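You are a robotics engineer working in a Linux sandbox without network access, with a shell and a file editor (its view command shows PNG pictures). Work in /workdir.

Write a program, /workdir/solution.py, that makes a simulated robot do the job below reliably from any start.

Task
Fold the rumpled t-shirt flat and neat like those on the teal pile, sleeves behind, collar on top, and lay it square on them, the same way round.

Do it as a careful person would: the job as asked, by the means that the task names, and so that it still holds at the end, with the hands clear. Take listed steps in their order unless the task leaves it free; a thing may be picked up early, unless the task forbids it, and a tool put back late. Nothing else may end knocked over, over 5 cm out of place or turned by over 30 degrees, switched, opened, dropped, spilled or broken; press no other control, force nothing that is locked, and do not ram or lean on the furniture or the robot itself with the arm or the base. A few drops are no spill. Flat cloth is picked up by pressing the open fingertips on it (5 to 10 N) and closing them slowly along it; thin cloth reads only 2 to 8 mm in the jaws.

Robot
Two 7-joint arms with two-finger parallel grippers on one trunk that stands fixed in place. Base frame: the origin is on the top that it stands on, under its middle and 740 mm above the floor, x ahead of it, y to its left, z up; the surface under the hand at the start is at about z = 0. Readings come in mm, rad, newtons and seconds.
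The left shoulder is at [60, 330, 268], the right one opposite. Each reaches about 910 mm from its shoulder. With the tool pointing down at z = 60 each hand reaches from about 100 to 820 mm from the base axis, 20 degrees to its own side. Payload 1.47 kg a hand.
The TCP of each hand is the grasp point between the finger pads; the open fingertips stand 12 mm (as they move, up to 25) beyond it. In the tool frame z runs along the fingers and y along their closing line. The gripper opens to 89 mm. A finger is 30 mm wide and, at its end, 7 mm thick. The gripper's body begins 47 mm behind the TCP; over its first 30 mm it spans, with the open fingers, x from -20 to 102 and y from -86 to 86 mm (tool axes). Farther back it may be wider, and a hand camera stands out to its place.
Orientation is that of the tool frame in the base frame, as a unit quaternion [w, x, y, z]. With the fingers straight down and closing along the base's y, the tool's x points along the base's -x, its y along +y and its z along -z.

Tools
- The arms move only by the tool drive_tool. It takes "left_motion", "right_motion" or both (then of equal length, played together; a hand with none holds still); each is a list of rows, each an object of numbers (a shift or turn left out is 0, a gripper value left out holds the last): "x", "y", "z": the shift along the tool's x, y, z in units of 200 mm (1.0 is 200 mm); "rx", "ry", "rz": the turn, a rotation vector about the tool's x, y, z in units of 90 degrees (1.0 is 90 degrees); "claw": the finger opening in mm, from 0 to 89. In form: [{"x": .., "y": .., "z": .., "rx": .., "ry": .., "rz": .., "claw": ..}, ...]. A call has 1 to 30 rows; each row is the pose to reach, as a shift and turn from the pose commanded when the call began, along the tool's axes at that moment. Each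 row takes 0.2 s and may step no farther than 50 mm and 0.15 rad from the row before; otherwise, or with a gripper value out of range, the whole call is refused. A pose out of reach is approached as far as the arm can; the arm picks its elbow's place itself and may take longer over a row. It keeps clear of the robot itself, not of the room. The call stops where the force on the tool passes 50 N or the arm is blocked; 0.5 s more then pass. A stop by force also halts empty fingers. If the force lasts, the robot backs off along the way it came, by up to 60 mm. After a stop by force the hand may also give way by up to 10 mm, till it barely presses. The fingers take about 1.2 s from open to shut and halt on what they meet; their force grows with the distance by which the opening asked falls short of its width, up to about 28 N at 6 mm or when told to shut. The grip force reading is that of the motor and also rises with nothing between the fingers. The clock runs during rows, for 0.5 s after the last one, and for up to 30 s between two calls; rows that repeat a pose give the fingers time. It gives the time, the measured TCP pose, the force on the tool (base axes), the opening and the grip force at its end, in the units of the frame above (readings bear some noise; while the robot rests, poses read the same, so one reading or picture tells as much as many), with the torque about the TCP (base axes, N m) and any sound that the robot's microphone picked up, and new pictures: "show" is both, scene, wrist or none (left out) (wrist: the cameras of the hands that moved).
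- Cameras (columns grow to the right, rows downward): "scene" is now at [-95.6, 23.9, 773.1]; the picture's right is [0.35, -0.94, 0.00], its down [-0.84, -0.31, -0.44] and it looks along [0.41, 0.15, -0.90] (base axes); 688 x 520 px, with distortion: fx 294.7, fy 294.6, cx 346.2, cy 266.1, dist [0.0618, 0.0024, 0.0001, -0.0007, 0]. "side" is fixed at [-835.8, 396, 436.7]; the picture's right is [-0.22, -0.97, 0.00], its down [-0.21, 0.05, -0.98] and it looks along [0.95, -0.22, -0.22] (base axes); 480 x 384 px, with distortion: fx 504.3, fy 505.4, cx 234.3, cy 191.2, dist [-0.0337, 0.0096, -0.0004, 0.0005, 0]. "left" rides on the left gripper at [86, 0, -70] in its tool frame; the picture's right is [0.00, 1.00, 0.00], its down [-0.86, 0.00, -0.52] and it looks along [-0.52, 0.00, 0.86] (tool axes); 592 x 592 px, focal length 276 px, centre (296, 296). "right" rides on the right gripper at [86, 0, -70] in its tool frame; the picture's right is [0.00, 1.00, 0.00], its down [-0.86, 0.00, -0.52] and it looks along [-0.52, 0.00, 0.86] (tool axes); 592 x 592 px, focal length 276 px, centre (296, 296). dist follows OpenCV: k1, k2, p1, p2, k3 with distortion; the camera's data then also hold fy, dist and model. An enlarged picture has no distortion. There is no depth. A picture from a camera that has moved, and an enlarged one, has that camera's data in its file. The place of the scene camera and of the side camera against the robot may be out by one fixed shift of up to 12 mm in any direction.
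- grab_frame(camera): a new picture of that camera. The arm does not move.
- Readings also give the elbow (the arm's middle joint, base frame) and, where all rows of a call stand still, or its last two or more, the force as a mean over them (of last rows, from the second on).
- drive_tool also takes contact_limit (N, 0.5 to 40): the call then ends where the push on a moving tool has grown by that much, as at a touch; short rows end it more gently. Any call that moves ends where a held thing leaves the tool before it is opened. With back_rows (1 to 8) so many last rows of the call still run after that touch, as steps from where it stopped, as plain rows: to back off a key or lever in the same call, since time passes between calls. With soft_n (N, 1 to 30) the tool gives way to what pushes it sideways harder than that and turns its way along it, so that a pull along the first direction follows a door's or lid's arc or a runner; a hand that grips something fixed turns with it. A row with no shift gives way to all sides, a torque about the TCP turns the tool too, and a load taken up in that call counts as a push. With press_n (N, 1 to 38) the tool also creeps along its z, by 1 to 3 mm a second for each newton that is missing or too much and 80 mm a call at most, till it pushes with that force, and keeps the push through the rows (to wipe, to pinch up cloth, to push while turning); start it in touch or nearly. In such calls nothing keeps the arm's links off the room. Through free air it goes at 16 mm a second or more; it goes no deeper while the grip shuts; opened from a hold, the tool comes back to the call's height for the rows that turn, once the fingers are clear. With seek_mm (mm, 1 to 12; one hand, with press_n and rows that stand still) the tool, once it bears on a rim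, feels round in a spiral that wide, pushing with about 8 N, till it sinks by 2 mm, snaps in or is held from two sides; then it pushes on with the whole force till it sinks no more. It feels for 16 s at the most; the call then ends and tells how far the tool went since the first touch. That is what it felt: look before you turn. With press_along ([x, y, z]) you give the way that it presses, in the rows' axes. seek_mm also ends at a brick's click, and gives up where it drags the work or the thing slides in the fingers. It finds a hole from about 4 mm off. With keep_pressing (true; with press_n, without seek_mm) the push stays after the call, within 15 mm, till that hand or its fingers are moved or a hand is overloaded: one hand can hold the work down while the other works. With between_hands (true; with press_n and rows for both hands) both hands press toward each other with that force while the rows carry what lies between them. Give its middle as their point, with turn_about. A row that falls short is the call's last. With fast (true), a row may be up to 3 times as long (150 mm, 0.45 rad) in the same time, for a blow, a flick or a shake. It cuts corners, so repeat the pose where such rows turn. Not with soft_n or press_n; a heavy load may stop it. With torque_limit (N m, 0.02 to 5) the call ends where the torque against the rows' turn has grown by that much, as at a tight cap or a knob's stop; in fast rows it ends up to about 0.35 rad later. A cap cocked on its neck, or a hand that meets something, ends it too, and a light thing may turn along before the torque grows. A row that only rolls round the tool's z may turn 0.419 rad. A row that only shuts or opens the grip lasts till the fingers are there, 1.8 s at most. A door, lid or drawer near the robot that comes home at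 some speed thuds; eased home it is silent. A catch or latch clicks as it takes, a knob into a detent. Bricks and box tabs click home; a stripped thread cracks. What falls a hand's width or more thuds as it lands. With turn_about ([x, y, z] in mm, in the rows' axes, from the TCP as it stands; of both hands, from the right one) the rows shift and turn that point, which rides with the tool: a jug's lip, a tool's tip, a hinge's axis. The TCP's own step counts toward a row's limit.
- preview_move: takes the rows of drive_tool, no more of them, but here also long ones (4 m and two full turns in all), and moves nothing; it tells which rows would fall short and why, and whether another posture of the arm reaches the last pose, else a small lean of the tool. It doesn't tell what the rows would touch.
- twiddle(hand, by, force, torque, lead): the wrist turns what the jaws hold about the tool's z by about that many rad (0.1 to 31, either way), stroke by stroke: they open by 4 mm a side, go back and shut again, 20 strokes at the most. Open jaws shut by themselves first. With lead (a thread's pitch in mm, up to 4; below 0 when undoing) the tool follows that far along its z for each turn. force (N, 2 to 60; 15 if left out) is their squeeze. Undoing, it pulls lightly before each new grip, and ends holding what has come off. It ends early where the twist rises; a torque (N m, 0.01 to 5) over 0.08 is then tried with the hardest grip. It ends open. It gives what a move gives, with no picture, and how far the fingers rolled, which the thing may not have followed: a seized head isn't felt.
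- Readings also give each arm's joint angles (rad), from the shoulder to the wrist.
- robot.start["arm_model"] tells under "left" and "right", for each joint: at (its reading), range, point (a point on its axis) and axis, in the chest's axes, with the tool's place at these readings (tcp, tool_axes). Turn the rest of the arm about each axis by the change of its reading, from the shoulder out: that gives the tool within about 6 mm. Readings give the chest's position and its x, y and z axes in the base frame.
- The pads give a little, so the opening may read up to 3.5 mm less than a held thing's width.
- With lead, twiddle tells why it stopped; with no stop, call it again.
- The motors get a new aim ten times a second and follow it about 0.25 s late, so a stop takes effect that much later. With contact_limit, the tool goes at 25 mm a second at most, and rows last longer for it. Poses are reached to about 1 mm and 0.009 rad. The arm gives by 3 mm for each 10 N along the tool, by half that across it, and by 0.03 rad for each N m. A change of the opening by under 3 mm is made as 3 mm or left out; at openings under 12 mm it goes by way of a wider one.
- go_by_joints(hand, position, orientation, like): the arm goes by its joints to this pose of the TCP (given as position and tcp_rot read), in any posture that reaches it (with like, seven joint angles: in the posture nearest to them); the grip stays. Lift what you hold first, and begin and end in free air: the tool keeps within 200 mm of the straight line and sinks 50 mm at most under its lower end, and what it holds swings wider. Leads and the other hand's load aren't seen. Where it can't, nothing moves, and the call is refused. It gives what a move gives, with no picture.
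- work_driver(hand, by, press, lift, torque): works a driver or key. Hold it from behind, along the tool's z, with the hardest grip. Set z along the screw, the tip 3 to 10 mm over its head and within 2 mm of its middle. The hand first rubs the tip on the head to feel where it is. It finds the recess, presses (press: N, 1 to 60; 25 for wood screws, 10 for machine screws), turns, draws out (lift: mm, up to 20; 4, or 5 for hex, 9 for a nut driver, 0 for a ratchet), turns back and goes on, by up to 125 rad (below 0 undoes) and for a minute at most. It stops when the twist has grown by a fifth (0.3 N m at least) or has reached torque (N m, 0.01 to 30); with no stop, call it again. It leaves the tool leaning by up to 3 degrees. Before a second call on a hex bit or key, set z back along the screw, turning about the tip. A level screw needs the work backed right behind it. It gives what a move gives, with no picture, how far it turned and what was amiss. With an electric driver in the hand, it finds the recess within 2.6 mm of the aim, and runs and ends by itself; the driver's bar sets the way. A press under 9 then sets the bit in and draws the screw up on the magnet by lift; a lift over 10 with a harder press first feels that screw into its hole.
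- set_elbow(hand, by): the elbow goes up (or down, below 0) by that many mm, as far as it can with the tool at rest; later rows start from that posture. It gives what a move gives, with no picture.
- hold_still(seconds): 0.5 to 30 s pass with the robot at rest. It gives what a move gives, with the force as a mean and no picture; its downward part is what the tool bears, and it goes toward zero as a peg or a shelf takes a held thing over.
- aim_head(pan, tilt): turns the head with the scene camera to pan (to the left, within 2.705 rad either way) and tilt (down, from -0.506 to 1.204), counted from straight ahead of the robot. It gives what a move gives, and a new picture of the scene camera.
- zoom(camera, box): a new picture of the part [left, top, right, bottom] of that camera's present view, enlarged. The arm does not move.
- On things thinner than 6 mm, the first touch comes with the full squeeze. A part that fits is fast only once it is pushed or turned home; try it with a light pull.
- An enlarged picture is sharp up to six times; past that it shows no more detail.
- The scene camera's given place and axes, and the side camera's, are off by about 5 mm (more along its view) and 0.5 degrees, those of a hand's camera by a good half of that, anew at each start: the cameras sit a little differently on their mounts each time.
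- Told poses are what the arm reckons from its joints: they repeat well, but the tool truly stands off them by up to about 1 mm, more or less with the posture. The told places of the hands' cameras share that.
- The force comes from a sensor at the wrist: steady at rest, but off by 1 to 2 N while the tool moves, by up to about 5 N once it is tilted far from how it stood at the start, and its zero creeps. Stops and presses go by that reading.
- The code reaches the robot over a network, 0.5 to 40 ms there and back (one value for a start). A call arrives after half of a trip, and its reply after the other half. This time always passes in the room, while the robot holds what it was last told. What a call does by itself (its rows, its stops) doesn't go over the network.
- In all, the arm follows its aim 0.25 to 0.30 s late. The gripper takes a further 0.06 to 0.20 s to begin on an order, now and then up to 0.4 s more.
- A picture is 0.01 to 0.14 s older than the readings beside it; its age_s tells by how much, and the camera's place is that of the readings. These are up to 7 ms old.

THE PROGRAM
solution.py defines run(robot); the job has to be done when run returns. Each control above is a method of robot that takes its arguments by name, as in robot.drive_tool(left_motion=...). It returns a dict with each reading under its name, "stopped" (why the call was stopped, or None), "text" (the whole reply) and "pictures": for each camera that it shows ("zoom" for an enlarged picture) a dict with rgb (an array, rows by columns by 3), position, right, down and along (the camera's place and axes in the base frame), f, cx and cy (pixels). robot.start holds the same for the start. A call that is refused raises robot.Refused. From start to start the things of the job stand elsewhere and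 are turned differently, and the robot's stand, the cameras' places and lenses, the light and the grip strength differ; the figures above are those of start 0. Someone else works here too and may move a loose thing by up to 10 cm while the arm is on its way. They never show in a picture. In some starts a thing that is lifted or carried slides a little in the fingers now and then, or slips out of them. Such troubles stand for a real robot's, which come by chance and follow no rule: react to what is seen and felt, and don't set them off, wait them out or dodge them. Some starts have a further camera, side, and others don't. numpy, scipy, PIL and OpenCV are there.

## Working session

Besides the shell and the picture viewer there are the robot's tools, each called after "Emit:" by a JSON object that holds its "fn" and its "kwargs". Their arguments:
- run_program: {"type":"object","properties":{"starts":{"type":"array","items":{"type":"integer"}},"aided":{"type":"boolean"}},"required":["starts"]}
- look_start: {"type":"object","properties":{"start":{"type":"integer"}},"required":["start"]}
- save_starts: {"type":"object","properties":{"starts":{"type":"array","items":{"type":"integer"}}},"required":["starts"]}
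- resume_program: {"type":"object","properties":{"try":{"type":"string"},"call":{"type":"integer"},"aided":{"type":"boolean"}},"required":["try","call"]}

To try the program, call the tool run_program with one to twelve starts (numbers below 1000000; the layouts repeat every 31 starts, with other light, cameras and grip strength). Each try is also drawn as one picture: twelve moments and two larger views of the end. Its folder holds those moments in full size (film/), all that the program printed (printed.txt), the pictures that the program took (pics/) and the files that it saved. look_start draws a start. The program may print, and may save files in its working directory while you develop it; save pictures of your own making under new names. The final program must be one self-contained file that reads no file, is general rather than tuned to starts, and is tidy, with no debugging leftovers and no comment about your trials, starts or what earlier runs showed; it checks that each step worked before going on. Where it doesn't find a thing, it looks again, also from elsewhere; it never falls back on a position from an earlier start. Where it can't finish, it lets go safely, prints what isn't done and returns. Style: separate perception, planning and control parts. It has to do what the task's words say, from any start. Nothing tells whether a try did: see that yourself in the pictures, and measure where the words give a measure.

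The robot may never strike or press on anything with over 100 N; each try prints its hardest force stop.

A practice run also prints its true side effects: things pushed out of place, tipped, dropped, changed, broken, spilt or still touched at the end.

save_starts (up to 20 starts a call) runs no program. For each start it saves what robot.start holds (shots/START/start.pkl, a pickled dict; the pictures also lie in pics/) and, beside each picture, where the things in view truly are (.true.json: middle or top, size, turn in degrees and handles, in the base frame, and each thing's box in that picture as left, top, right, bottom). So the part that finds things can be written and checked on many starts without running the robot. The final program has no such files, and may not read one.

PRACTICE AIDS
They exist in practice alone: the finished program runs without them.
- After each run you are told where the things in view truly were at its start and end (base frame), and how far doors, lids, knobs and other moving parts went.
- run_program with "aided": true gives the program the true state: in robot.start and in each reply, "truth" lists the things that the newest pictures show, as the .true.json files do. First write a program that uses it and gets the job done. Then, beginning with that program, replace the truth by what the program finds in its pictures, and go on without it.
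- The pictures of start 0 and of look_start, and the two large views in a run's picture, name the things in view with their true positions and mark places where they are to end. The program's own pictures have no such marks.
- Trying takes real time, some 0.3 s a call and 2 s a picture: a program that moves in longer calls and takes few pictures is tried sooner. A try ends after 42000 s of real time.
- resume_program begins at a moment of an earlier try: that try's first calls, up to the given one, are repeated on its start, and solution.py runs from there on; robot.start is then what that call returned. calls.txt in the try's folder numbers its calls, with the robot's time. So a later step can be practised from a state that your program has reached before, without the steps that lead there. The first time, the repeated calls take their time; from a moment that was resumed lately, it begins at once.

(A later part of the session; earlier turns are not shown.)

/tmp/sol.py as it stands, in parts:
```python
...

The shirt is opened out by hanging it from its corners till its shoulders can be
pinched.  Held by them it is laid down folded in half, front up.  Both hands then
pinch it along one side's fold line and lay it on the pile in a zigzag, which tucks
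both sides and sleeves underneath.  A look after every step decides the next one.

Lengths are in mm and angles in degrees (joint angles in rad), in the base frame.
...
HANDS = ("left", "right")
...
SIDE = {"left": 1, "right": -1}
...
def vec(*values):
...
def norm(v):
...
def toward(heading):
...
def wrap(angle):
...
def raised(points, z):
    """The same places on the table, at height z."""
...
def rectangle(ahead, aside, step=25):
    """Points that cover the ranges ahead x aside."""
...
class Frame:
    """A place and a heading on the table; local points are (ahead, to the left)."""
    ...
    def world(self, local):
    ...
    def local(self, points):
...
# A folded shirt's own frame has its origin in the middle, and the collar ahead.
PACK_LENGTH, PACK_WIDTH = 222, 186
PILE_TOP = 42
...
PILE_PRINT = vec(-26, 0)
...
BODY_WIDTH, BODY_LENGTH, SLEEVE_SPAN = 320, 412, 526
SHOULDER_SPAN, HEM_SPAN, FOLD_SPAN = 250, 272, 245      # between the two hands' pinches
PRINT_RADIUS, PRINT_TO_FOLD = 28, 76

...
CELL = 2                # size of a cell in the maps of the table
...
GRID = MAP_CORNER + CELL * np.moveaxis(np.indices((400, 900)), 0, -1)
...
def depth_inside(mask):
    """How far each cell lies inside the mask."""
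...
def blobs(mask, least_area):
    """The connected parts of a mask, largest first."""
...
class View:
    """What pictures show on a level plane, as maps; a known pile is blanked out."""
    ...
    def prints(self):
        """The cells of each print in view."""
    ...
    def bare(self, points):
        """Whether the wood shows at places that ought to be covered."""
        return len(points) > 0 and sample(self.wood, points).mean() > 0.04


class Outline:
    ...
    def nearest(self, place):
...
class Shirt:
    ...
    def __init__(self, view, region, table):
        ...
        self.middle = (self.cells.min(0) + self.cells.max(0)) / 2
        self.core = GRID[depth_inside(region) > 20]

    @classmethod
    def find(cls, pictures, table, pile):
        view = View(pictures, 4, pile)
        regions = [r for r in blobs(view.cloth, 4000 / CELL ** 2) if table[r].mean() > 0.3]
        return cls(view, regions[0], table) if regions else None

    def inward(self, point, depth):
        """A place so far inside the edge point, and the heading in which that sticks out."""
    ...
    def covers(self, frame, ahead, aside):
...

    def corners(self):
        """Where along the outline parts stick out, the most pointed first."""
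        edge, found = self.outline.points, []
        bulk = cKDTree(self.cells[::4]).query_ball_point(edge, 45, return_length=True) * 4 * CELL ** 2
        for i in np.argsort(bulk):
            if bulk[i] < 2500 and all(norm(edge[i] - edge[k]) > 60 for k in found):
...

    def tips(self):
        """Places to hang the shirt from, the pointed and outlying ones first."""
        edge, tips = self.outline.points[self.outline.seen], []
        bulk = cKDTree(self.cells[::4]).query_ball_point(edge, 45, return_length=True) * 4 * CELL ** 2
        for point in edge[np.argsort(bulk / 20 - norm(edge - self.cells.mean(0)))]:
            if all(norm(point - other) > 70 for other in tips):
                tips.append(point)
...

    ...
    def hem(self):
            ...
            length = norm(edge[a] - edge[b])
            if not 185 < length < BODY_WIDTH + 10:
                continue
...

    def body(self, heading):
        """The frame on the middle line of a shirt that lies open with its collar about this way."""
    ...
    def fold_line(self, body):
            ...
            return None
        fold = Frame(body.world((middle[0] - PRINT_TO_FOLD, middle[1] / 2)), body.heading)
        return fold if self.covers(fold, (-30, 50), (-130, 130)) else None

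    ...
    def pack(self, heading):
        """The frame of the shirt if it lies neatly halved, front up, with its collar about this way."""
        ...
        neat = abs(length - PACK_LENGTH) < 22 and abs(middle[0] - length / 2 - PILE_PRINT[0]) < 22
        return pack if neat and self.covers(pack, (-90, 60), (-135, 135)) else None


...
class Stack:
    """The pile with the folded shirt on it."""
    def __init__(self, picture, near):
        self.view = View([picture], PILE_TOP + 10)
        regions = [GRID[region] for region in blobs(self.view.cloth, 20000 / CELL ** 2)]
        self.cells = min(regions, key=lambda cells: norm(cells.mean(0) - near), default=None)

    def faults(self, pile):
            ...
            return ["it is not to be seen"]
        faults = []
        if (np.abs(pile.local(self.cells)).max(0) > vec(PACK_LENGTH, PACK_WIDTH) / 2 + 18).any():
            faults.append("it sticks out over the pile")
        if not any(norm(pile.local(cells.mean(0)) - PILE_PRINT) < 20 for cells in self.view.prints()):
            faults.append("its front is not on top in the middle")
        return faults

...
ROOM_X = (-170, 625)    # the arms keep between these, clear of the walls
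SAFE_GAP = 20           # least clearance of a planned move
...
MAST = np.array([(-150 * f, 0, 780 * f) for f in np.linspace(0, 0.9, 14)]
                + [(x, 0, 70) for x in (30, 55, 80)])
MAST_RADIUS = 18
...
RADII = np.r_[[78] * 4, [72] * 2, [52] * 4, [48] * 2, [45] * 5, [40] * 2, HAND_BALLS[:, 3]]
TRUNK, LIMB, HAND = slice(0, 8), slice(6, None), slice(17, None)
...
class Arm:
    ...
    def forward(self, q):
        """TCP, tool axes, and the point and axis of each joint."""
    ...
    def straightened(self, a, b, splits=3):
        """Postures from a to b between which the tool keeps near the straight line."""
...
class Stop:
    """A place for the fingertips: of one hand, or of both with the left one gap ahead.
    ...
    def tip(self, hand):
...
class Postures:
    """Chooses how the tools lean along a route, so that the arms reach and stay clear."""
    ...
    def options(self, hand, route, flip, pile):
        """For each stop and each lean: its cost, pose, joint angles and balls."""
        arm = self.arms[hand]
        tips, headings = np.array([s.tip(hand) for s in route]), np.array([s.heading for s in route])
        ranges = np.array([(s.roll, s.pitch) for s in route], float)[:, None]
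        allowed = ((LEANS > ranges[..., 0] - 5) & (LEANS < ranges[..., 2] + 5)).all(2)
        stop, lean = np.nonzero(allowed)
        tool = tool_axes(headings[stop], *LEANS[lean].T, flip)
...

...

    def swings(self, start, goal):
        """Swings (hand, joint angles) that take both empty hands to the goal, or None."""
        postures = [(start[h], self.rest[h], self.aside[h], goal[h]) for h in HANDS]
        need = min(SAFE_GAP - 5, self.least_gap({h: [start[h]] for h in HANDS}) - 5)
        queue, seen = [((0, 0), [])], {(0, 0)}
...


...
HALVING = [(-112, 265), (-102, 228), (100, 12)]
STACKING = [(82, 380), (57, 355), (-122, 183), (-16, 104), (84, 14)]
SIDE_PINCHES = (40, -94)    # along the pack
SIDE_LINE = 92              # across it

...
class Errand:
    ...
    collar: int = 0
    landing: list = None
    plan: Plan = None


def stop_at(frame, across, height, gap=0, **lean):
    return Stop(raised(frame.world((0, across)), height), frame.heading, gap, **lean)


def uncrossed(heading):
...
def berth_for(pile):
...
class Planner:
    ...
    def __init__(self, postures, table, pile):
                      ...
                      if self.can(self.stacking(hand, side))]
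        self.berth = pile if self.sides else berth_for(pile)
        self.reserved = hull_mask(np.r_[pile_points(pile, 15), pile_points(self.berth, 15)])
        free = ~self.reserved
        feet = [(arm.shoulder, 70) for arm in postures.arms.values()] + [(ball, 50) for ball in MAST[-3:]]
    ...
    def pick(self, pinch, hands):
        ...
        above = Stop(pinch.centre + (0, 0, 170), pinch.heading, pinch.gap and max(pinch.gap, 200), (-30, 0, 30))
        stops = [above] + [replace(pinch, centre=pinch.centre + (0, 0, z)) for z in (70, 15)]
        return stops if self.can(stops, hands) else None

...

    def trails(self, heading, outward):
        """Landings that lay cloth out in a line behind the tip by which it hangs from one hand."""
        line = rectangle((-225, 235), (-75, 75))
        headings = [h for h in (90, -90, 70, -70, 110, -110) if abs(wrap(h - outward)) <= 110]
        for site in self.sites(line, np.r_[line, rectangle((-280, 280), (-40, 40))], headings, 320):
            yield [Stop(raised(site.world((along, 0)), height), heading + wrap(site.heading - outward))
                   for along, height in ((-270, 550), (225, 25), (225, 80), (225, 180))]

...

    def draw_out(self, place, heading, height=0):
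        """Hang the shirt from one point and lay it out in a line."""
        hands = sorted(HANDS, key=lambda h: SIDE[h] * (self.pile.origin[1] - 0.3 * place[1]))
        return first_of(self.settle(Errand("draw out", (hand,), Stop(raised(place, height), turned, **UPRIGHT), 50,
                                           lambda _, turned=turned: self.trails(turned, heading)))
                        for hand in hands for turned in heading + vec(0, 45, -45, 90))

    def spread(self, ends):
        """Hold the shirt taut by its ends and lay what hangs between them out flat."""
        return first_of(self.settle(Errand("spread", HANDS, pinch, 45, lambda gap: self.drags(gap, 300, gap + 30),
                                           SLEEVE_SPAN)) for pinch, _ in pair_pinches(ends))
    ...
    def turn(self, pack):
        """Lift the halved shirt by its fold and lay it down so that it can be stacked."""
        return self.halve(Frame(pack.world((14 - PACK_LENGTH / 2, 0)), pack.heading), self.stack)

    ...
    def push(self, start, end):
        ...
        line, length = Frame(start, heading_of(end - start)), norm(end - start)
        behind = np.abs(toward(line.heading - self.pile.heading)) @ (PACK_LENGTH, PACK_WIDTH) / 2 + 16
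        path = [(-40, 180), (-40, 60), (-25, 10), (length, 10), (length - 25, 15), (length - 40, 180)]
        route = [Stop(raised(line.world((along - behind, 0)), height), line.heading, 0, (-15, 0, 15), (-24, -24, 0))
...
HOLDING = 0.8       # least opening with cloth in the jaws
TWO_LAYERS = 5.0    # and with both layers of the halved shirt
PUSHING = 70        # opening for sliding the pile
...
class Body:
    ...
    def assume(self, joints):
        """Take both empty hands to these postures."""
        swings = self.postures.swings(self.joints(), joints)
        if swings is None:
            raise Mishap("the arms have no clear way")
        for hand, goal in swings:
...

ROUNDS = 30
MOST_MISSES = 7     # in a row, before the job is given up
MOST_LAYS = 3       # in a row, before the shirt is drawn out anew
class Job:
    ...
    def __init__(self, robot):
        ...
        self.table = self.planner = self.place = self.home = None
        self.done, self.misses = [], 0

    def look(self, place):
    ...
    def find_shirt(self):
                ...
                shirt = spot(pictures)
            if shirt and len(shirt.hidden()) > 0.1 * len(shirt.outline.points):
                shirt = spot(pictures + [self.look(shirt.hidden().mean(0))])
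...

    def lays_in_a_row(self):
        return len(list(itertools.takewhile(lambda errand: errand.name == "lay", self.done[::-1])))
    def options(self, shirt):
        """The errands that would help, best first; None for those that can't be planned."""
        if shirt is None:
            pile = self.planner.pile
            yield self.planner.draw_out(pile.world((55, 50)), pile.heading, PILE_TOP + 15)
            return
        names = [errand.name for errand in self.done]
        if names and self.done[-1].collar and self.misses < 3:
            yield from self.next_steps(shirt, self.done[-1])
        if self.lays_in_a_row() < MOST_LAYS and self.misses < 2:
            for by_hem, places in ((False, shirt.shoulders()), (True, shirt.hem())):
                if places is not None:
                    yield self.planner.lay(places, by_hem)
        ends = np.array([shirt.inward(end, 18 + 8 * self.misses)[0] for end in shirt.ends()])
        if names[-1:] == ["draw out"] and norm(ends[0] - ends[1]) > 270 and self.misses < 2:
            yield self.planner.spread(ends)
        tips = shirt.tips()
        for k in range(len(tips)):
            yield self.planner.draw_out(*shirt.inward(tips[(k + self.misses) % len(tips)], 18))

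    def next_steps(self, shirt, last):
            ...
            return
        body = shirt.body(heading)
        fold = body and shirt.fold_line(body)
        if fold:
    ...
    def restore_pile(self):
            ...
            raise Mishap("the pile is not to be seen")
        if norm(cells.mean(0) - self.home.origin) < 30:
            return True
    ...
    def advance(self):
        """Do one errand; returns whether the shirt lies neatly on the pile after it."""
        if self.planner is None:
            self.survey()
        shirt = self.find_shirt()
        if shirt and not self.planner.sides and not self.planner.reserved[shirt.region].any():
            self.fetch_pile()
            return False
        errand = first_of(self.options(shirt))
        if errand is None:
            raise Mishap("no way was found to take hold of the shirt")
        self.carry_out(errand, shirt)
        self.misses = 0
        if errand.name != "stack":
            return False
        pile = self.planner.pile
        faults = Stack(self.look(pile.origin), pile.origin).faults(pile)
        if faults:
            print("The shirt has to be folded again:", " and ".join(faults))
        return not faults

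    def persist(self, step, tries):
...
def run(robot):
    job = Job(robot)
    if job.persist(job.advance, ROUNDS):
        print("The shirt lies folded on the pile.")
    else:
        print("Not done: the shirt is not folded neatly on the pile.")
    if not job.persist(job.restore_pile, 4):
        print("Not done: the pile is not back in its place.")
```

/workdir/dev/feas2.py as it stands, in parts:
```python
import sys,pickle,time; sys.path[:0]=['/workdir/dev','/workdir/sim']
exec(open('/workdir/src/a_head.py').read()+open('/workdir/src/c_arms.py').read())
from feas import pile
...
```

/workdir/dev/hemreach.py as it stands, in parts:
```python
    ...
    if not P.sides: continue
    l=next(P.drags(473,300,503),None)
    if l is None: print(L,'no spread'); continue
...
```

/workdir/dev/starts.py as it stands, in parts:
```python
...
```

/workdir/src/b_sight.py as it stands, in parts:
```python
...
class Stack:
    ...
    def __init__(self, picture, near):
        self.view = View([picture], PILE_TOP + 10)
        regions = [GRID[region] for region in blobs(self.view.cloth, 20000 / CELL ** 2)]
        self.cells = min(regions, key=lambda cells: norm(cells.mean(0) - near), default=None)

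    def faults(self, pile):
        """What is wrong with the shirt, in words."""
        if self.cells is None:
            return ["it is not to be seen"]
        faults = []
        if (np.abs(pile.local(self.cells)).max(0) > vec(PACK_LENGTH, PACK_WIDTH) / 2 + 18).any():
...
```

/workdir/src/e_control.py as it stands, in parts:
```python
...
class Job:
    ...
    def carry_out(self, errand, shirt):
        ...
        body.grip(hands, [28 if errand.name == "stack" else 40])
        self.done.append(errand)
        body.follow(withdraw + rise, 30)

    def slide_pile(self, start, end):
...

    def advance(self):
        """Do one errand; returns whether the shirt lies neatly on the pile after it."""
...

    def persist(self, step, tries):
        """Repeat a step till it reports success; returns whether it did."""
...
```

View /workdir/view/a.png

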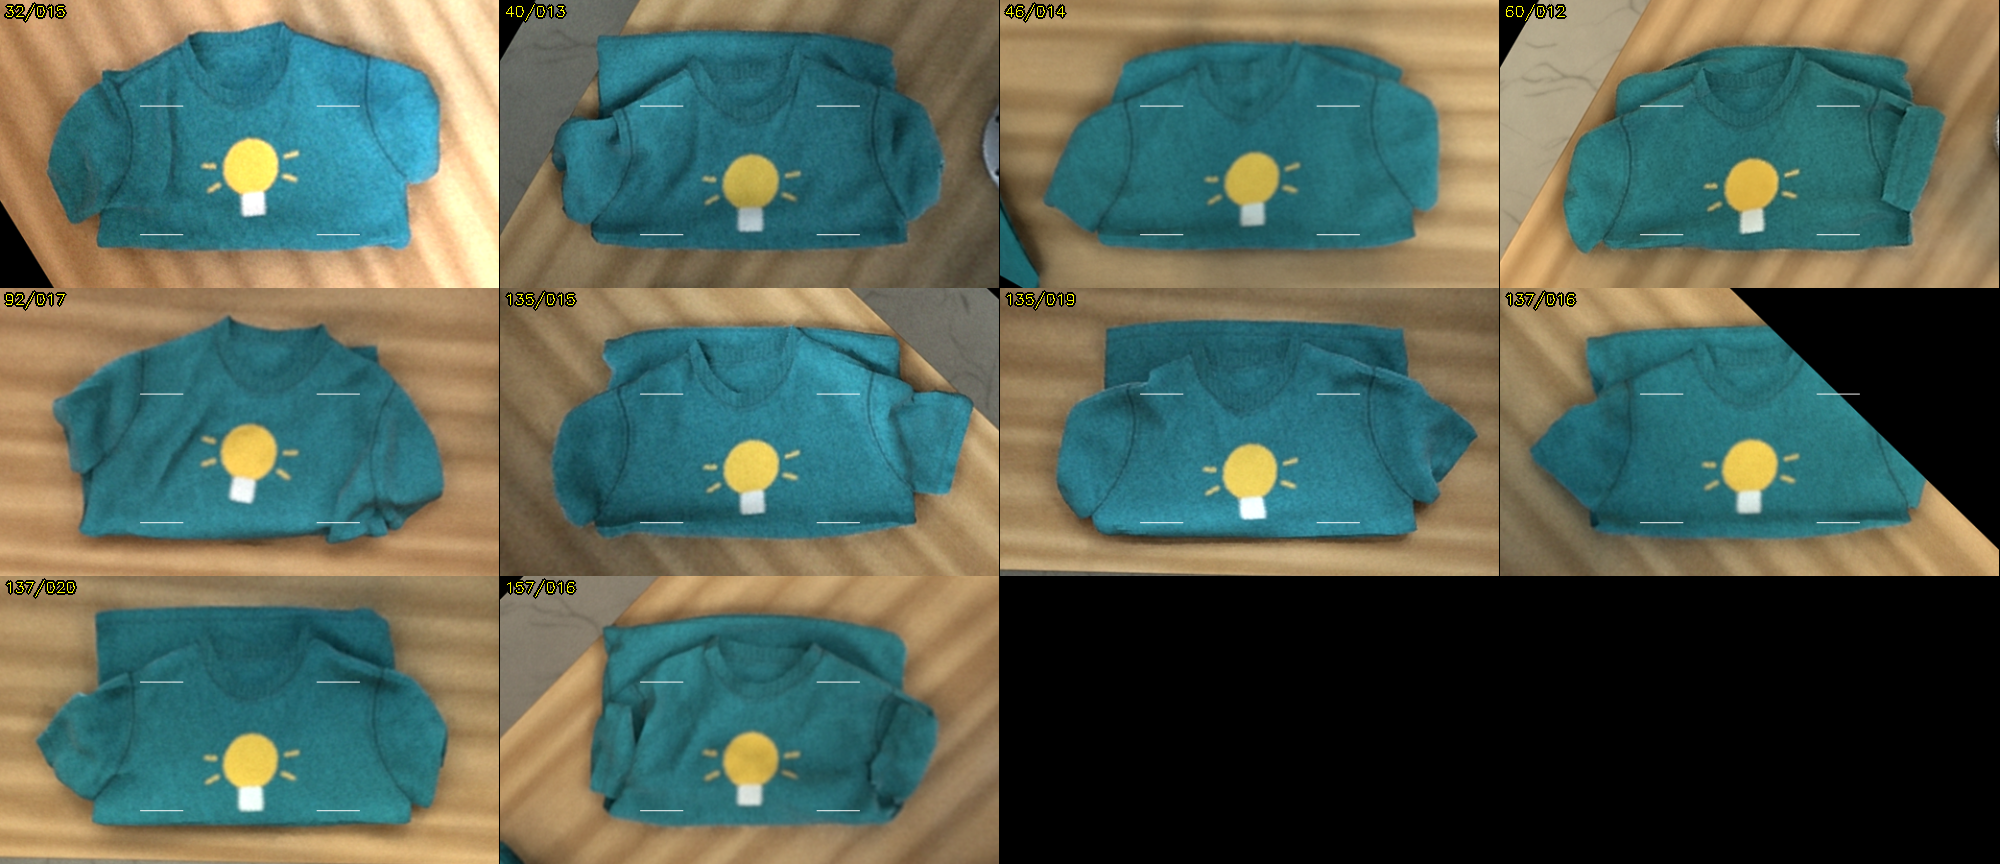

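```bash
cd /workdir; cp -r src old/src_v6; python - <<'EOF'
import re
def sub(f, pairs):
    s=open(f).read()
    for a,b in pairs:
        assert s.count(a)==1,(f,a,s.count(a))
        s=s.replace(a,b)
    open(f,'w').write(s)

sub('src/a_head.py',[('''The shirt is opened out by hanging it from its corners till its shoulders can be
pinched.  Held by them it is laid down folded in half, front up.  Both hands then
pinch it along one side's fold line and lay it on the pile in a zigzag, which tucks
both sides and sleeves underneath.  A look after every step decides the next one.
''','''The shirt is hung from its corners till its hem or shoulders show, and is laid out
open by them, front up.  Lifted along a line across its chest, it is laid down halved.
Both hands then pinch it along one side and lay it on the pile in a zigzag, which tucks
both sides and sleeves underneath.  A look after every step decides the next one.
''')])

sub('src/b_sight.py',[
('PACK_LENGTH, PACK_WIDTH = 222, 186','PACK_LENGTH, PACK_WIDTH = 226, 188'),
('PRINT_RADIUS, PRINT_TO_FOLD = 28, 76','''PRINT_RADIUS, PRINT_TO_FOLD = 28, 83
FOLD_DRIFT = 9          # a fold forms so much farther from the robot than it is pinched
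HALF_OPEN = 69000       # least area of a shirt on which a hem or shoulders can be told'''),
('''.mean() > 0.04
''','''.mean() > 0.06
'''),
('''        self.core = GRID[depth_inside(region) > 20]
''','''        self.core = GRID[depth_inside(region) > 20]
        self.area = len(self.cells) * CELL ** 2
'''),
('blobs(view.cloth, 4000 / CELL ** 2) if table','blobs(view.cloth, 9000 / CELL ** 2) if table'),
('''    def corners(self):
        """Where along the outline parts stick out, the most pointed first."""
        edge, found = self.outline.points, []
        bulk = cKDTree(self.cells[::4]).query_ball_point(edge, 45, return_length=True) * 4 * CELL ** 2
''','''    def bulk(self, points):
        """The area of cloth around each point; it is small where a part sticks out."""
        return cKDTree(self.cells[::4]).query_ball_point(points, 45, return_length=True) * 4 * CELL ** 2

    def corners(self):
        """Where along the outline parts stick out, the most pointed first."""
        edge, found = self.outline.points, []
        bulk = self.bulk(edge)
'''),
('''    def tips(self):
        """Places to hang the shirt from, the pointed and outlying ones first."""
        edge, tips = self.outline.points[self.outline.seen], []
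        bulk = cKDTree(self.cells[::4]).query_ball_point(edge, 45, return_length=True) * 4 * CELL ** 2
        for point in edge[np.argsort(bulk / 20 - norm(edge - self.cells.mean(0)))]:
''','''    def tips(self, held):
        """Places to hang the shirt from, the pointed and outlying ones first.

        What hung lowest is a free corner, so places far from the line last held count most.
        """
        edge, tips = self.outline.points[self.outline.seen], []
        hung = 0 if held is None else norm(edge[:, None] - held).min(1)
        for point in edge[np.argsort(self.bulk(edge) / 20 - norm(edge - self.cells.mean(0)) - 1.5 * hung)]:
'''),
('if not 185 < length < BODY_WIDTH + 10:','if not 205 < length < BODY_WIDTH + 10:'),
('''        fold = Frame(body.world((middle[0] - PRINT_TO_FOLD, middle[1] / 2)), body.heading)
''','''        below = PRINT_TO_FOLD + FOLD_DRIFT * toward(body.heading)[0]
        fold = Frame(body.world((middle[0] - below, middle[1] / 2)), body.heading)
'''),
('''        return pack if neat and self.covers(pack, (-90, 60), (-135, 135)) else None
''','''        return pack if neat and not self.view.bare(pack.world(rectangle((-90, 60), (-135, 135), 10))) else None
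'''),
('''        self.view = View([picture], PILE_TOP + 10)
''','''        self.view = View([picture], PILE_TOP + 15)
'''),
('''        faults = []
        if (np.abs(pile.local(self.cells)).max(0) > vec(PACK_LENGTH, PACK_WIDTH) / 2 + 18).any():
            faults.append("it sticks out over the pile")
        if not any(norm(pile.local(cells.mean(0)) - PILE_PRINT) < 20 for cells in self.view.prints()):
''','''        faults, cells, size = [], pile.local(self.cells), vec(PACK_LENGTH, PACK_WIDTH)
        if (np.abs(cells).max(0) > size / 2 + 18).any() or (np.ptp(cells, axis=0) > size + 27).any():
            faults.append("it sticks out over the pile")
        if not any((np.abs(pile.local(ink.mean(0)) - PILE_PRINT) < (26, 20)).all() for ink in self.view.prints()):
'''),
])

sub('src/c_arms.py',[
('''        arm = self.arms[hand]
        for way in (arm.straightened(start, goal), np.linspace(start, goal, 4)):
''','''        arm = self.arms[hand]
        unrolled, rolled = np.r_[goal[:6], start[6]], np.r_[start[:6], goal[6]]
        for way in (arm.straightened(start, goal), np.linspace(start, goal, 4),
                    arm.straightened(start, unrolled) + [goal], [start] + arm.straightened(rolled, goal)):
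'''),
('''    def swings(self, start, goal):''','''    def swings(self, start, goal, gap=SAFE_GAP - 5):'''),
('need = min(SAFE_GAP - 5, self.least_gap','need = min(gap, self.least_gap'),
])

sub('src/d_errands.py',[
('''STACKING = [(82, 380), (57, 355), (-122, 183), (-16, 104), (84, 14)]
SIDE_PINCHES = (40, -94)    # along the pack
SIDE_LINE = 92              # across it''','''STACKING = [(82, 380), (62, 330), (-108, 160), (-18, 92), (72, 14)]
SIDE_PINCHES = (44, -96)    # along the pack
SIDE_LINE = 90              # across it'''),
('''    landing: list = None
    plan: Plan = None

''','''    landing: list = None
    plan: Plan = None

    def held_line(self):
        """Points on the table along the line at which the cloth is let go."""
        return np.linspace(*(self.landing[-3].tip(h)[:2] for h in HANDS))

'''),
('''        self.berth = pile if self.sides else berth_for(pile)
''','''        self.berth = pile if self.sides else berth_for(pile)
        self.open_side = -1 if pile.origin[1] > 0 else 1
'''),
('''        stops = [above] + [replace(pinch, centre=pinch.centre + (0, 0, z)) for z in (70, 15)]
''','''        stops = [above, replace(pinch, centre=pinch.centre + (0, 0, 70), roll=(-15, 0, 15)),
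                 replace(pinch, centre=pinch.centre + (0, 0, 15))]
'''),
('''    def trails(self, heading, outward):
        """Landings that lay cloth out in a line behind the tip by which it hangs from one hand."""
        line = rectangle((-225, 235), (-75, 75))
        headings = [h for h in (90, -90, 70, -70, 110, -110) if abs(wrap(h - outward)) <= 110]
        for site in self.sites(line, np.r_[line, rectangle((-280, 280), (-40, 40))], headings, 320):
            yield [Stop(raised(site.world((along, 0)), height), heading + wrap(site.heading - outward))
''','''    def trails(self, heading, outward, way):
        """Landings that lay cloth out in a line behind the tip by which it hangs from one hand."""
        line = rectangle((-225, 235), (-75, 75))
        for site in self.sites(line, np.r_[line, rectangle((-280, 280), (-40, 40))], way * vec(90, 70, 110), 320):
            yield [Stop(raised(site.world((along, 0)), height), heading + wrap(2 * (site.heading - outward)) / 2)
'''),
('''    def draw_out(self, place, heading, height=0):
        """Hang the shirt from one point and lay it out in a line."""
        hands = sorted(HANDS, key=lambda h: SIDE[h] * (self.pile.origin[1] - 0.3 * place[1]))
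        return first_of(self.settle(Errand("draw out", (hand,), Stop(raised(place, height), turned, **UPRIGHT), 50,
                                           lambda _, turned=turned: self.trails(turned, heading)))
                        for hand in hands for turned in heading + vec(0, 45, -45, 90))
''','''    def draw_out(self, place, heading, way, height=0, opening=50):
        """Hang the shirt from one point and lay it out in a line, to the left (way 1) or right (-1) if it can be."""
        def errand(way, hand, turned):
            return Errand("draw out", (hand,), Stop(raised(place, height), turned, **UPRIGHT), opening,
                          lambda _: self.trails(turned, heading, way))
        hands = sorted(HANDS, key=lambda h: SIDE[h] * (self.pile.origin[1] - 0.3 * place[1]))
        return first_of(self.settle(errand(*choice))
                        for choice in itertools.product((way, -way), hands, heading + vec(0, 45, -45, 90)))

    def take_off(self):
        """Lift the shirt off the pile by its top layer, so that it falls open."""
        return self.draw_out(self.pile.origin, self.pile.heading, self.open_side, PILE_TOP + 25, 30)
'''),
('self.drags(gap, 300, gap + 30)','self.drags(gap, 300, gap + 70)'),
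('pack.world((14 - PACK_LENGTH / 2, 0))','pack.world((9 - PACK_LENGTH / 2, 0))'),
('@ (PACK_LENGTH, PACK_WIDTH) / 2 + 16','@ (PACK_LENGTH, PACK_WIDTH) / 2 + 6'),
('path = [(-40, 180), (-40, 60), (-25, 10), (length, 10), (length - 25, 15), (length - 40, 180)]',
 'path = [(-50, 180), (-50, 60), (-35, 3), (length, 3), (length - 30, 12), (length - 50, 180)]'),
])

sub('src/e_control.py',[
('TWO_LAYERS = 5.0 ','TWO_LAYERS = 5.3 '),
('''        swings = self.postures.swings(self.joints(), joints)
        if swings is None:
''','''        swings = first_of(self.postures.swings(self.joints(), joints, gap) for gap in (SAFE_GAP - 5, 3))
        if swings is None:
'''),
('''ROUNDS = 30
''','''ROUNDS = 34
LAST_REFOLDING = 20     # errands after which a shirt on the pile is left as it lies
'''),
('> 0.1 * len(shirt.outline.points)','> 0.05 * len(shirt.outline.points)'),
('''    def lays_in_a_row(self):''','''    def just_did(self, name):
        return bool(self.done) and self.done[-1].name == name

    def lays_in_a_row(self):'''),
('''        if shirt is None:
            pile = self.planner.pile
            yield self.planner.draw_out(pile.world((55, 50)), pile.heading, PILE_TOP + 15)
            return
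        names = [errand.name for errand in self.done]
        if names and self.done[-1].collar and self.misses < 3:
            yield from self.next_steps(shirt, self.done[-1])
        if self.lays_in_a_row() < MOST_LAYS and self.misses < 2:
            for by_hem, places in ((False, shirt.shoulders()), (True, shirt.hem())):
                if places is not None:
                    yield self.planner.lay(places, by_hem)
        ends = np.array([shirt.inward(end, 18 + 8 * self.misses)[0] for end in shirt.ends()])
        if names[-1:] == ["draw out"] and norm(ends[0] - ends[1]) > 270 and self.misses < 2:
            yield self.planner.spread(ends)
        tips = shirt.tips()
        for k in range(len(tips)):
            yield self.planner.draw_out(*shirt.inward(tips[(k + self.misses) % len(tips)], 18))
''','''        planner, last = self.planner, self.done[-1] if self.done else None
        if last and last.collar and self.misses < 3:
            yield from self.next_steps(shirt, last)
        # Both hands reach a hem that lands toward the middle, so other tips are drawn away from there.
        way = planner.open_side
        if shirt.area > HALF_OPEN and not self.just_did("halve") and self.misses < 2:
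            shoulders, hem = shirt.shoulders(), shirt.hem()
            for places in (shoulders, hem):
                if places is not None and self.lays_in_a_row() < MOST_LAYS:
                    yield planner.lay(places, places is hem)
            if hem is not None:
                yield planner.draw_out(*shirt.inward(shirt.outline.nearest(hem[0]), 18), -way)
        if self.just_did("draw out"):
            ends = np.array([shirt.inward(end, 18 + 8 * self.misses)[0] for end in shirt.ends()])
            way = -np.sign((last.landing[1].centre - last.landing[0].centre)[1])
            if norm(ends[0] - ends[1]) > 335 and self.misses < 2:
                yield planner.spread(ends)
        tips = shirt.tips(last and last.held_line())
        for k in range(len(tips)):
            yield planner.draw_out(*shirt.inward(tips[(k + self.misses) % len(tips)], 18), way)
'''),
('''        body = shirt.body(heading)
''','''        body = shirt.body(heading) if shirt.area > HALF_OPEN else None
'''),
('''        if norm(cells.mean(0) - self.home.origin) < 30:''','''        if norm(cells.mean(0) - self.home.origin) < 22:'''),
('''        """Do one errand; returns whether the shirt lies neatly on the pile after it."""
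        if self.planner is None:
            self.survey()
        shirt = self.find_shirt()
        if shirt and not self.planner.sides and not self.planner.reserved[shirt.region].any():
            self.fetch_pile()
            return False
        errand = first_of(self.options(shirt))
        if errand is None:
            raise Mishap("no way was found to take hold of the shirt")
        self.carry_out(errand, shirt)
        self.misses = 0
        if errand.name != "stack":
            return False
        pile = self.planner.pile
        faults = Stack(self.look(pile.origin), pile.origin).faults(pile)
        if faults:
            print("The shirt has to be folded again:", " and ".join(faults))
        return not faults
''','''        """Look and do one errand; returns whether the shirt is to stay on the pile as it lies."""
        if self.planner is None:
            self.survey()
        if self.just_did("stack") and self.misses < 3:
            pile, shirt = self.planner.pile, None
            self.faults = Stack(self.look(pile.origin), pile.origin).faults(pile)
            if not self.faults or len(self.done) > LAST_REFOLDING:
                return True
            print("The shirt has to be folded again:", " and ".join(self.faults))
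        else:
            shirt = self.find_shirt()
        self.faults = ["it is not on the pile"]
        if shirt and not self.planner.sides and not self.planner.reserved[shirt.region].any():
            self.fetch_pile()
            return False
        errand = first_of(self.options(shirt)) if shirt else self.planner.take_off()
        if errand is None:
            raise Mishap("no way was found to take hold of the shirt")
        self.carry_out(errand, shirt)
        self.misses = 0
        return False
'''),
('''        self.done, self.misses = [], 0
''','''        self.done, self.misses, self.faults = [], 0, ["it was not found"]
'''),
('''    if job.persist(job.advance, ROUNDS):
        print("The shirt lies folded on the pile.")
    else:
        print("Not done: the shirt is not folded neatly on the pile.")
''','''    job.persist(job.advance, ROUNDS)
    if job.faults:
        print("Not done: the shirt is not folded neatly;", " and ".join(job.faults))
    else:
        print("The shirt lies folded on the pile.")
'''),
])
EOF
./build.sh /tmp/sol.py; python dev/starts.py | awk '{print $NF}' | tr '\n' ' '; python dev/why6.py; python dev/packs.py 013 | cut -c1-100
```

```text
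3 5 2 3 2 3 3 3 3 3 3 3 3 3 3 3 3 3 3 2 3 3 3 3 3 3 3 3 2 3 3 3 2 3 None 2 5 3 3 3 50 8 [[303.0, -44.0], [223.0, 339.0]] [ 279. -253.]
  heading 102 pick False
     left [223. 339.   0.] 93.1814 False
     right [303. -44.   0.] 94.3938 True
50 13 [[306.0, -51.0], [242.0, 346.0]] [ 279. -253.]
  heading 99 pick True
     [539. 147. 320.] 90 True [True, True]
     [577. 147. 320.] 90 True [True, True]
     [501. 147. 320.] 90 True [True, True]
     [529. 221. 320.] 105 True [True, True]
56 6 [[252.0, -370.0], [336.0, 10.0]] [271. 213.]
  heading 78 pick True
     [ 520. -226.  320.] 90 True [True, True]
     [ 482. -226.  320.] 90 True [True, True]
     [ 520. -265.  320.] 90 True [True, True]
     [ 482. -265.  320.] 90 True [True, True]
32/015 across -199.0 211.0 print 88.0 len 238.0 pack True fold>=170 True covers True top 34.0
40/013 across -205.0 207.0 print 73.0 len 230.0 pack True fold>=170 True covers True top 37.0
46/014 across -199.0 215.0 print 77.0 len 218.0 pack True fold>=170 True covers True top 29.0
60/012 across -203.0 195.0 print 70.0 len 213.0 pack True fold>=170 True covers True top 30.0
92/017 across -202.0 206.0 print 91.0 len 229.0 pack True fold>=170 True covers True top 48.0
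135/015 across -234.0 208.0 print 77.0 len 221.0 pack True fold>=170 True covers True top 33.0
135/019 across -237.0 202.0 print 71.0 len 228.0 pack True fold>=170 True covers True top 27.0
137/016 across -184.0 229.0 print 78.0 len 223.0 pack True fold>=170 True covers False top 37.0
137/020 across -207.0 224.0 print 69.0 len 230.0 pack True fold>=170 True covers True top 32.0
157/016 across -197.0 168.0 print 71.0 len 221.0 pack True fold>=170 True covers True top 37.0
```

```bash
cd /workdir; cat > dev/s34.py <<'EOF'
import sys, pickle, numpy as np
sys.path.insert(0,'/tmp'); import importlib, sol
from sol import *
np.set_printoptions(precision=2, suppress=True, linewidth=160)
st = pickle.load(open(f'/workdir/shots/34/start.pkl','rb'))
P = Postures(st); j = {h: np.array(st[h+'_joint angles']) for h in HANDS}
h='right'; arm=P.arms[h]
for q in np.linspace(j[h],P.rest[h],11):
    balls=arm.balls(q[None])
    mast = norm(balls[:, LIMB, None] - MAST) - RADII[LIMB, None] - MAST_RADIUS
    trunk = norm(balls[:, HAND, None] - balls[:, None, TRUNK]) - RADII[HAND, None] - RADII[TRUNK]
    walls = np.minimum(balls[..., 0] - ROOM_X[0], ROOM_X[1] - balls[..., 0]) - RADII
    print(q,arm.forward(q[None])[0].round(),mast.min().round(),trunk.min().round(),walls.min().round(),walls.argmin())
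print(len(P.swings(j,P.rest,3)))
EOF
python dev/s34.py
```

```text
[ 1.21 -0.91 -0.68  2.29 -0.53  1.63 -2.43] [[ 357. -295.  321.]] 327.0 134.0 87.0 11
[ 1.06 -0.86 -0.61  2.25 -0.47  1.63 -2.21] [[ 356. -313.  339.]] 321.0 152.0 65.0 11
[ 0.92 -0.82 -0.55  2.22 -0.42  1.64 -1.99] [[ 355. -328.  356.]] 313.0 175.0 47.0 11
[ 0.78 -0.78 -0.48  2.19 -0.37  1.64 -1.77] [[ 353. -340.  371.]] 306.0 183.0 32.0 9
[ 0.64 -0.73 -0.41  2.16 -0.31  1.64 -1.54] [[ 353. -350.  383.]] 299.0 188.0 21.0 9
[ 0.5  -0.69 -0.34  2.12 -0.26  1.64 -1.32] [[ 353. -359.  393.]] 291.0 196.0 15.0 9
[ 0.35 -0.64 -0.27  2.09 -0.21  1.64 -1.1 ] [[ 355. -366.  401.]] 271.0 208.0 14.0 9
[ 0.21 -0.6  -0.2   2.06 -0.16  1.64 -0.88] [[ 359. -373.  406.]] 246.0 222.0 17.0 9
[ 0.07 -0.55 -0.14  2.02 -0.1   1.64 -0.66] [[ 365. -381.  409.]] 224.0 239.0 25.0 9
[-0.07 -0.51 -0.07  1.99 -0.05  1.65 -0.44] [[ 372. -390.  410.]] 207.0 256.0 36.0 9
[-0.22 -0.46 -0.    1.96  0.    1.65 -0.22] [[ 380. -400.  410.]] 197.0 269.0 50.0 9
3
```

```bash
cd /workdir; cat > dev/sub.py <<'EOF'
def sub(f, pairs):
    s=open(f).read()
    for a,b in pairs:
        assert s.count(a)==1,(f,a,s.count(a))
        s=s.replace(a,b)
    open(f,'w').write(s)
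EOF
python - <<'EOF'
import sys; sys.path.insert(0,'dev'); from sub import sub
sub('src/c_arms.py',[('''        unrolled, rolled = np.r_[goal[:6], start[6]], np.r_[start[:6], goal[6]]
        for way in (arm.straightened(start, goal), np.linspace(start, goal, 4),
                    arm.straightened(start, unrolled) + [goal], [start] + arm.straightened(rolled, goal)):
''','''        for way in (arm.straightened(start, goal), np.linspace(start, goal, 4)):
''')])
sub('src/b_sight.py',[('''        regions = [GRID[region] for region in blobs(self.view.cloth, 20000 / CELL ** 2)]
        self.cells = min(regions, key=lambda cells: norm(cells.mean(0) - near), default=None)
''','''        self.regions = [GRID[region] for region in blobs(self.view.cloth, 15000 / CELL ** 2)]
        self.cells = min(self.regions, key=lambda cells: norm(cells.mean(0) - near), default=None)
'''),
('''        if self.cells is None:
            return ["it is not to be seen"]
''','''        if len(self.regions) != 1:
            return ["it is not on the pile"]
''')])
s=open('src/e_control.py').read()
a=s.index('    def advance(self):'); b=s.index('    def persist(')
s=s[:a]+'''    def inspect(self):
        """Look at the shirt on the pile; returns whether it is to stay as it lies."""
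        pile = self.planner.pile
        self.faults, self.unchecked = Stack(self.look(pile.origin), pile.origin).faults(pile), False
        if self.faults and len(self.done) <= LAST_REFOLDING:
            print("The shirt has to be folded again:", " and ".join(self.faults))
            return False
        return True

    def advance(self):
        """Take the next step; returns whether the folding is over."""
        if self.planner is None:
            self.survey()
        if self.unchecked:
            return self.inspect()
        shirt = None if self.just_did("stack") and not self.misses else self.find_shirt()
        if shirt and not self.planner.sides and not self.planner.reserved[shirt.region].any():
            self.fetch_pile()
            return False
        errand = first_of(self.options(shirt)) if shirt else self.planner.take_off()
        if errand is None:
            raise Mishap("no way was found to take hold of the shirt")
        self.carry_out(errand, shirt)
        self.misses = 0
        return False

'''+s[b:]
open('src/e_control.py','w').write(s)
sub('src/e_control.py',[('''        self.done, self.misses, self.faults = [], 0, ["it was not found"]
''','''        self.done, self.misses, self.faults, self.unchecked = [], 0, [], False
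'''),
('''        self.done.append(errand)
''','''        self.done.append(errand)
        self.unchecked = errand.name == "stack"
'''),
('''    job.persist(job.advance, ROUNDS)
    if job.faults:
        print("Not done: the shirt is not folded neatly;", " and ".join(job.faults))
''','''    if not job.persist(job.advance, ROUNDS):
        print("Not done: the shirt does not lie folded on the pile.")
    elif job.faults:
        print("Not done: the shirt is not neat;", " and ".join(job.faults))
'''),
('ROUNDS = 34','ROUNDS = 38'),
])
EOF
(python dev/hemreach.py 0 > /tmp/h0 2>&1 &  python dev/hemreach.py 1 > /tmp/h1 2>&1; wait); cat /tmp/h0 /tmp/h1 | tail -3; cat dev/runmock.py
```

```text
    t=[next(P.trails(h,h),None) for h in (90,-90)]
            ~~~~~~~~^^^^^
TypeError: Planner.trails() missing 1 required positional argument: 'way'
import sys,os,time,subprocess,traceback; os.environ['OMP_NUM_THREADS']='1'; sys.path[:0]=['/workdir/sim']
from mock import *; import ctl
def load(extra=()):
    import types,glob
    m=types.ModuleType('prog'); sys.modules['prog']=m
    src=''.join(open(f).read() for f in sorted(glob.glob('/workdir/src/*.py'))+list(extra))
    open(f'/tmp/prog{os.getpid()}.py','w').write(src); exec(compile(src,f'/tmp/prog{os.getpid()}.py','exec'),m.__dict__); return m
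if __name__=='__main__':
    start=int(sys.argv[1]); kw=eval('dict('+(sys.argv[2] if len(sys.argv)>2 else '')+')')
    P=load(["/workdir/dev/overlay.py"]+sys.argv[3:]); P.ROUNDS=kw.pop('rounds',8); kw.pop('cheat',0)
    P.PILE_OUTLINE=[(99,0),(103,30),(114,56),(100,94),(-114,94),(-114,0)]; P.NECK_OUTLINE=[(0,0),(4,30),(15,56),(-17,146)]
    m=Mock(start,aided=True,**{'lg':13,**kw}); m.check=lambda:None; d=f'/tmp/mock{start}'; os.system(f'rm -rf {d}; mkdir {d}'); P.DEV['dir']=d; P.DEV['hook']=lambda tag:m.shot(tag)
    _l=P.Job.options
    def options(self,shirt): m.shot('look',True); return _l(self,shirt)
    P.Job.options=options
    try: P.run(m)
    except BaseException: traceback.print_exc()
    m.shot('end',True); print(m.score()); m.save(f'/workdir/view/m{start}.png',8,250)
```

```bash
cd /workdir; sed -i 's/next(P.trails(h,h),None) for h in (90,-90)/next(P.trails(90*h,90*h,h),None) for h in (1,-1)/; s/P.drags(473,300,503)/P.drags(473,300,543)/' dev/hemreach.py; python dev/hemreach.py 0 > /tmp/h0 2>&1 & python dev/hemreach.py 1 > /tmp/h1 2>&1; wait; sort -n /tmp/h0 /tmp/h1 | grep -v pushes | sed 's/\.0//g' | cut -c1-170; grep -h pushes /tmp/h0 /tmp/h1
```

```text
0 [239. -53.] [254. 363.] 90 +1 [[444, 463], [234, 600]] False -1 [[444, 263], [234, 126]] True trail [[482, 235], [482, -215]]
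1 [ 290. -231.] [254. 186.] 90 +1 [[444, 286], [234, 423]] False -1 [[444, 86], [234, -51]] True trail [[311, 411], [311, -39]]
2 [318. 348.] [235. -69.] 90 +1 [[425, 31], [215, 168]] True -1 [[425, -169], [215, -306]] True trail [[311, 156], [311, -294]]
3 [270. 149.] [ 197. -285.] 90 +1 [[387, -185], [177, -48]] True -1 [[387, -385], [177, -522]] False trail [[330, -40], [330, -490]]
4 [285. 296.] [ 197. -128.] 90 +1 [[387, -28], [177, 109]] True -1 [[387, -228], [177, -365]] True trail [[311, 97], [311, -353]]
5 [205. 143.] [ 197. -285.] 90 +1 [[387, -185], [177, -48]] True -1 [[387, -385], [177, -522]] False trail [[311, -79], [311, -529]]
6 [206. 101.] [ 197. -343.] 90 +1 [[387, -243], [177, -106]] True -1 [[387, -443], [177, -580]] False trail [[311, -79], [311, -529]]
7 [ 268. -238.] [254. 206.] 90 +1 [[444, 306], [234, 443]] False -1 [[444, 106], [234, -31]] True trail [[329, 241], [483, -162]]
8 [229.  81.] [ 235. -363.] 90 +1 [[425, -263], [215, -126]] True -1 [[425, -463], [215, -600]] False trail [[407, -73], [272, -457]]
9 [202.  82.] [ 235. -343.] 90 +1 [[425, -243], [215, -106]] True -1 [[425, -443], [215, -580]] False trail [[407, -14], [272, -378]]
10 [185. 136.] [ 235. -265.] 90 +1 [[425, -165], [215, -28]] True -1 [[425, -365], [215, -502]] False trail [[406, 235], [406, -215]]
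11 [280. 390.] [235. -29.] 90 +1 [[425, 71], [215, 208]] True -1 [[425, -129], [215, -266]] True trail [[311, 196], [311, -254]]
12 [249. 135.] [ 178. -285.] 90 +1 [[368, -185], [158, -48]] True -1 [[368, -385], [158, -522]] False trail [[311, -99], [311, -549]]
13 [264. 410.] [235. -29.] 90 +1 [[425, 71], [215, 208]] True -1 [[425, -129], [215, -266]] True trail [[311, 215], [311, -235]]
14 [226.  59.] [ 197. -383.] 90 +1 [[387, -283], [177, -146]] True -1 [[387, -483], [177, -620]] False trail [[311, -177], [311, -627]]
15 [229.  46.] [ 235. -383.] 90 +1 [[425, -283], [215, -146]] True -1 [[425, -483], [215, -620]] False trail [[407, -93], [253, -516]]
16 [259. 118.] [ 235. -343.] 90 +1 [[425, -243], [215, -106]] True -1 [[425, -443], [215, -580]] False trail [[407, -34], [253, -457]]
17 [283. 148.] [ 235. -304.] 90 +1 [[425, -204], [215, -67]] True -1 [[425, -404], [215, -541]] False trail [[234, -53], [388, -476]]
18 [231. 139.] [ 197. -304.] 90 +1 [[387, -204], [177, -67]] True -1 [[387, -404], [177, -541]] False trail [[311, -79], [311, -529]]
19 [ 275. -250.] [254. 167.] 90 +1 [[444, 267], [234, 404]] True -1 [[444, 67], [234, -70]] True trail [[311, 411], [311, -39]]
20 [280. 390.] [178. -10.] 90 +1 [[368, 90], [158, 227]] True -1 [[368, -110], [158, -247]] True trail [[311, 196], [311, -254]]
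21 [225. 112.] [ 178. -285.] 90 +1 [[368, -185], [158, -48]] True -1 [[368, -385], [158, -522]] False trail [[311, -79], [311, -529]]
22 [285. 154.] [ 197. -265.] 90 +1 [[387, -165], [177, -28]] True -1 [[387, -365], [177, -502]] False trail [[311, -40], [311, -490]]
23 [226.  33.] [ 235. -383.] 90 +1 [[425, -283], [215, -146]] True -1 [[425, -483], [215, -620]] False trail [[311, -177], [253, -555]]
24 [205. 105.] [ 235. -324.] 90 +1 [[425, -224], [215, -87]] True -1 [[425, -424], [215, -561]] False trail [[407, -34], [272, -417]]
25 [272. 210.] [ 235. -245.] 90 +1 [[425, -145], [215, -8]] True -1 [[425, -345], [215, -482]] False trail [[388, 45], [234, -378]]
26 [ 242. -106.] [254. 304.] 90 +1 [[444, 404], [234, 541]] False -1 [[444, 204], [234, 67]] True trail [[482, 235], [482, -215]]
27 [248.  76.] [ 235. -383.] 90 +1 [[425, -283], [215, -146]] True -1 [[425, -483], [215, -620]] False trail [[407, -112], [272, -496]]
28 [328. 222.] [ 235. -186.] 90 +1 [[425, -86], [215, 51]] True -1 [[425, -286], [215, -423]] True trail [[311, 19], [311, -431]]
29 [240. 135.] [ 235. -285.] 90 +1 [[425, -185], [215, -48]] True -1 [[425, -385], [215, -522]] False trail [[311, -60], [311, -510]]
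30 [329. 390.] [235. -69.] 90 +1 [[425, 31], [215, 168]] True -1 [[425, -169], [215, -306]] True trail [[407, 202], [253, -221]]
20 pushes [({'left': 0}, True, True), ({'left': 0}, True, True), ({'left': 0}, True, True), ({'left': 0}, True, True)] [('right', 1)]
30 pushes [({'left': 0}, True, True), ({'left': 0}, True, True)] [('right', 1)]
11 pushes [({'left': 0}, True, True), ({'left': 0}, True, True), ({'left': 0}, True, True), ({'left': 0}, True, True)] [('right', 1)]
```

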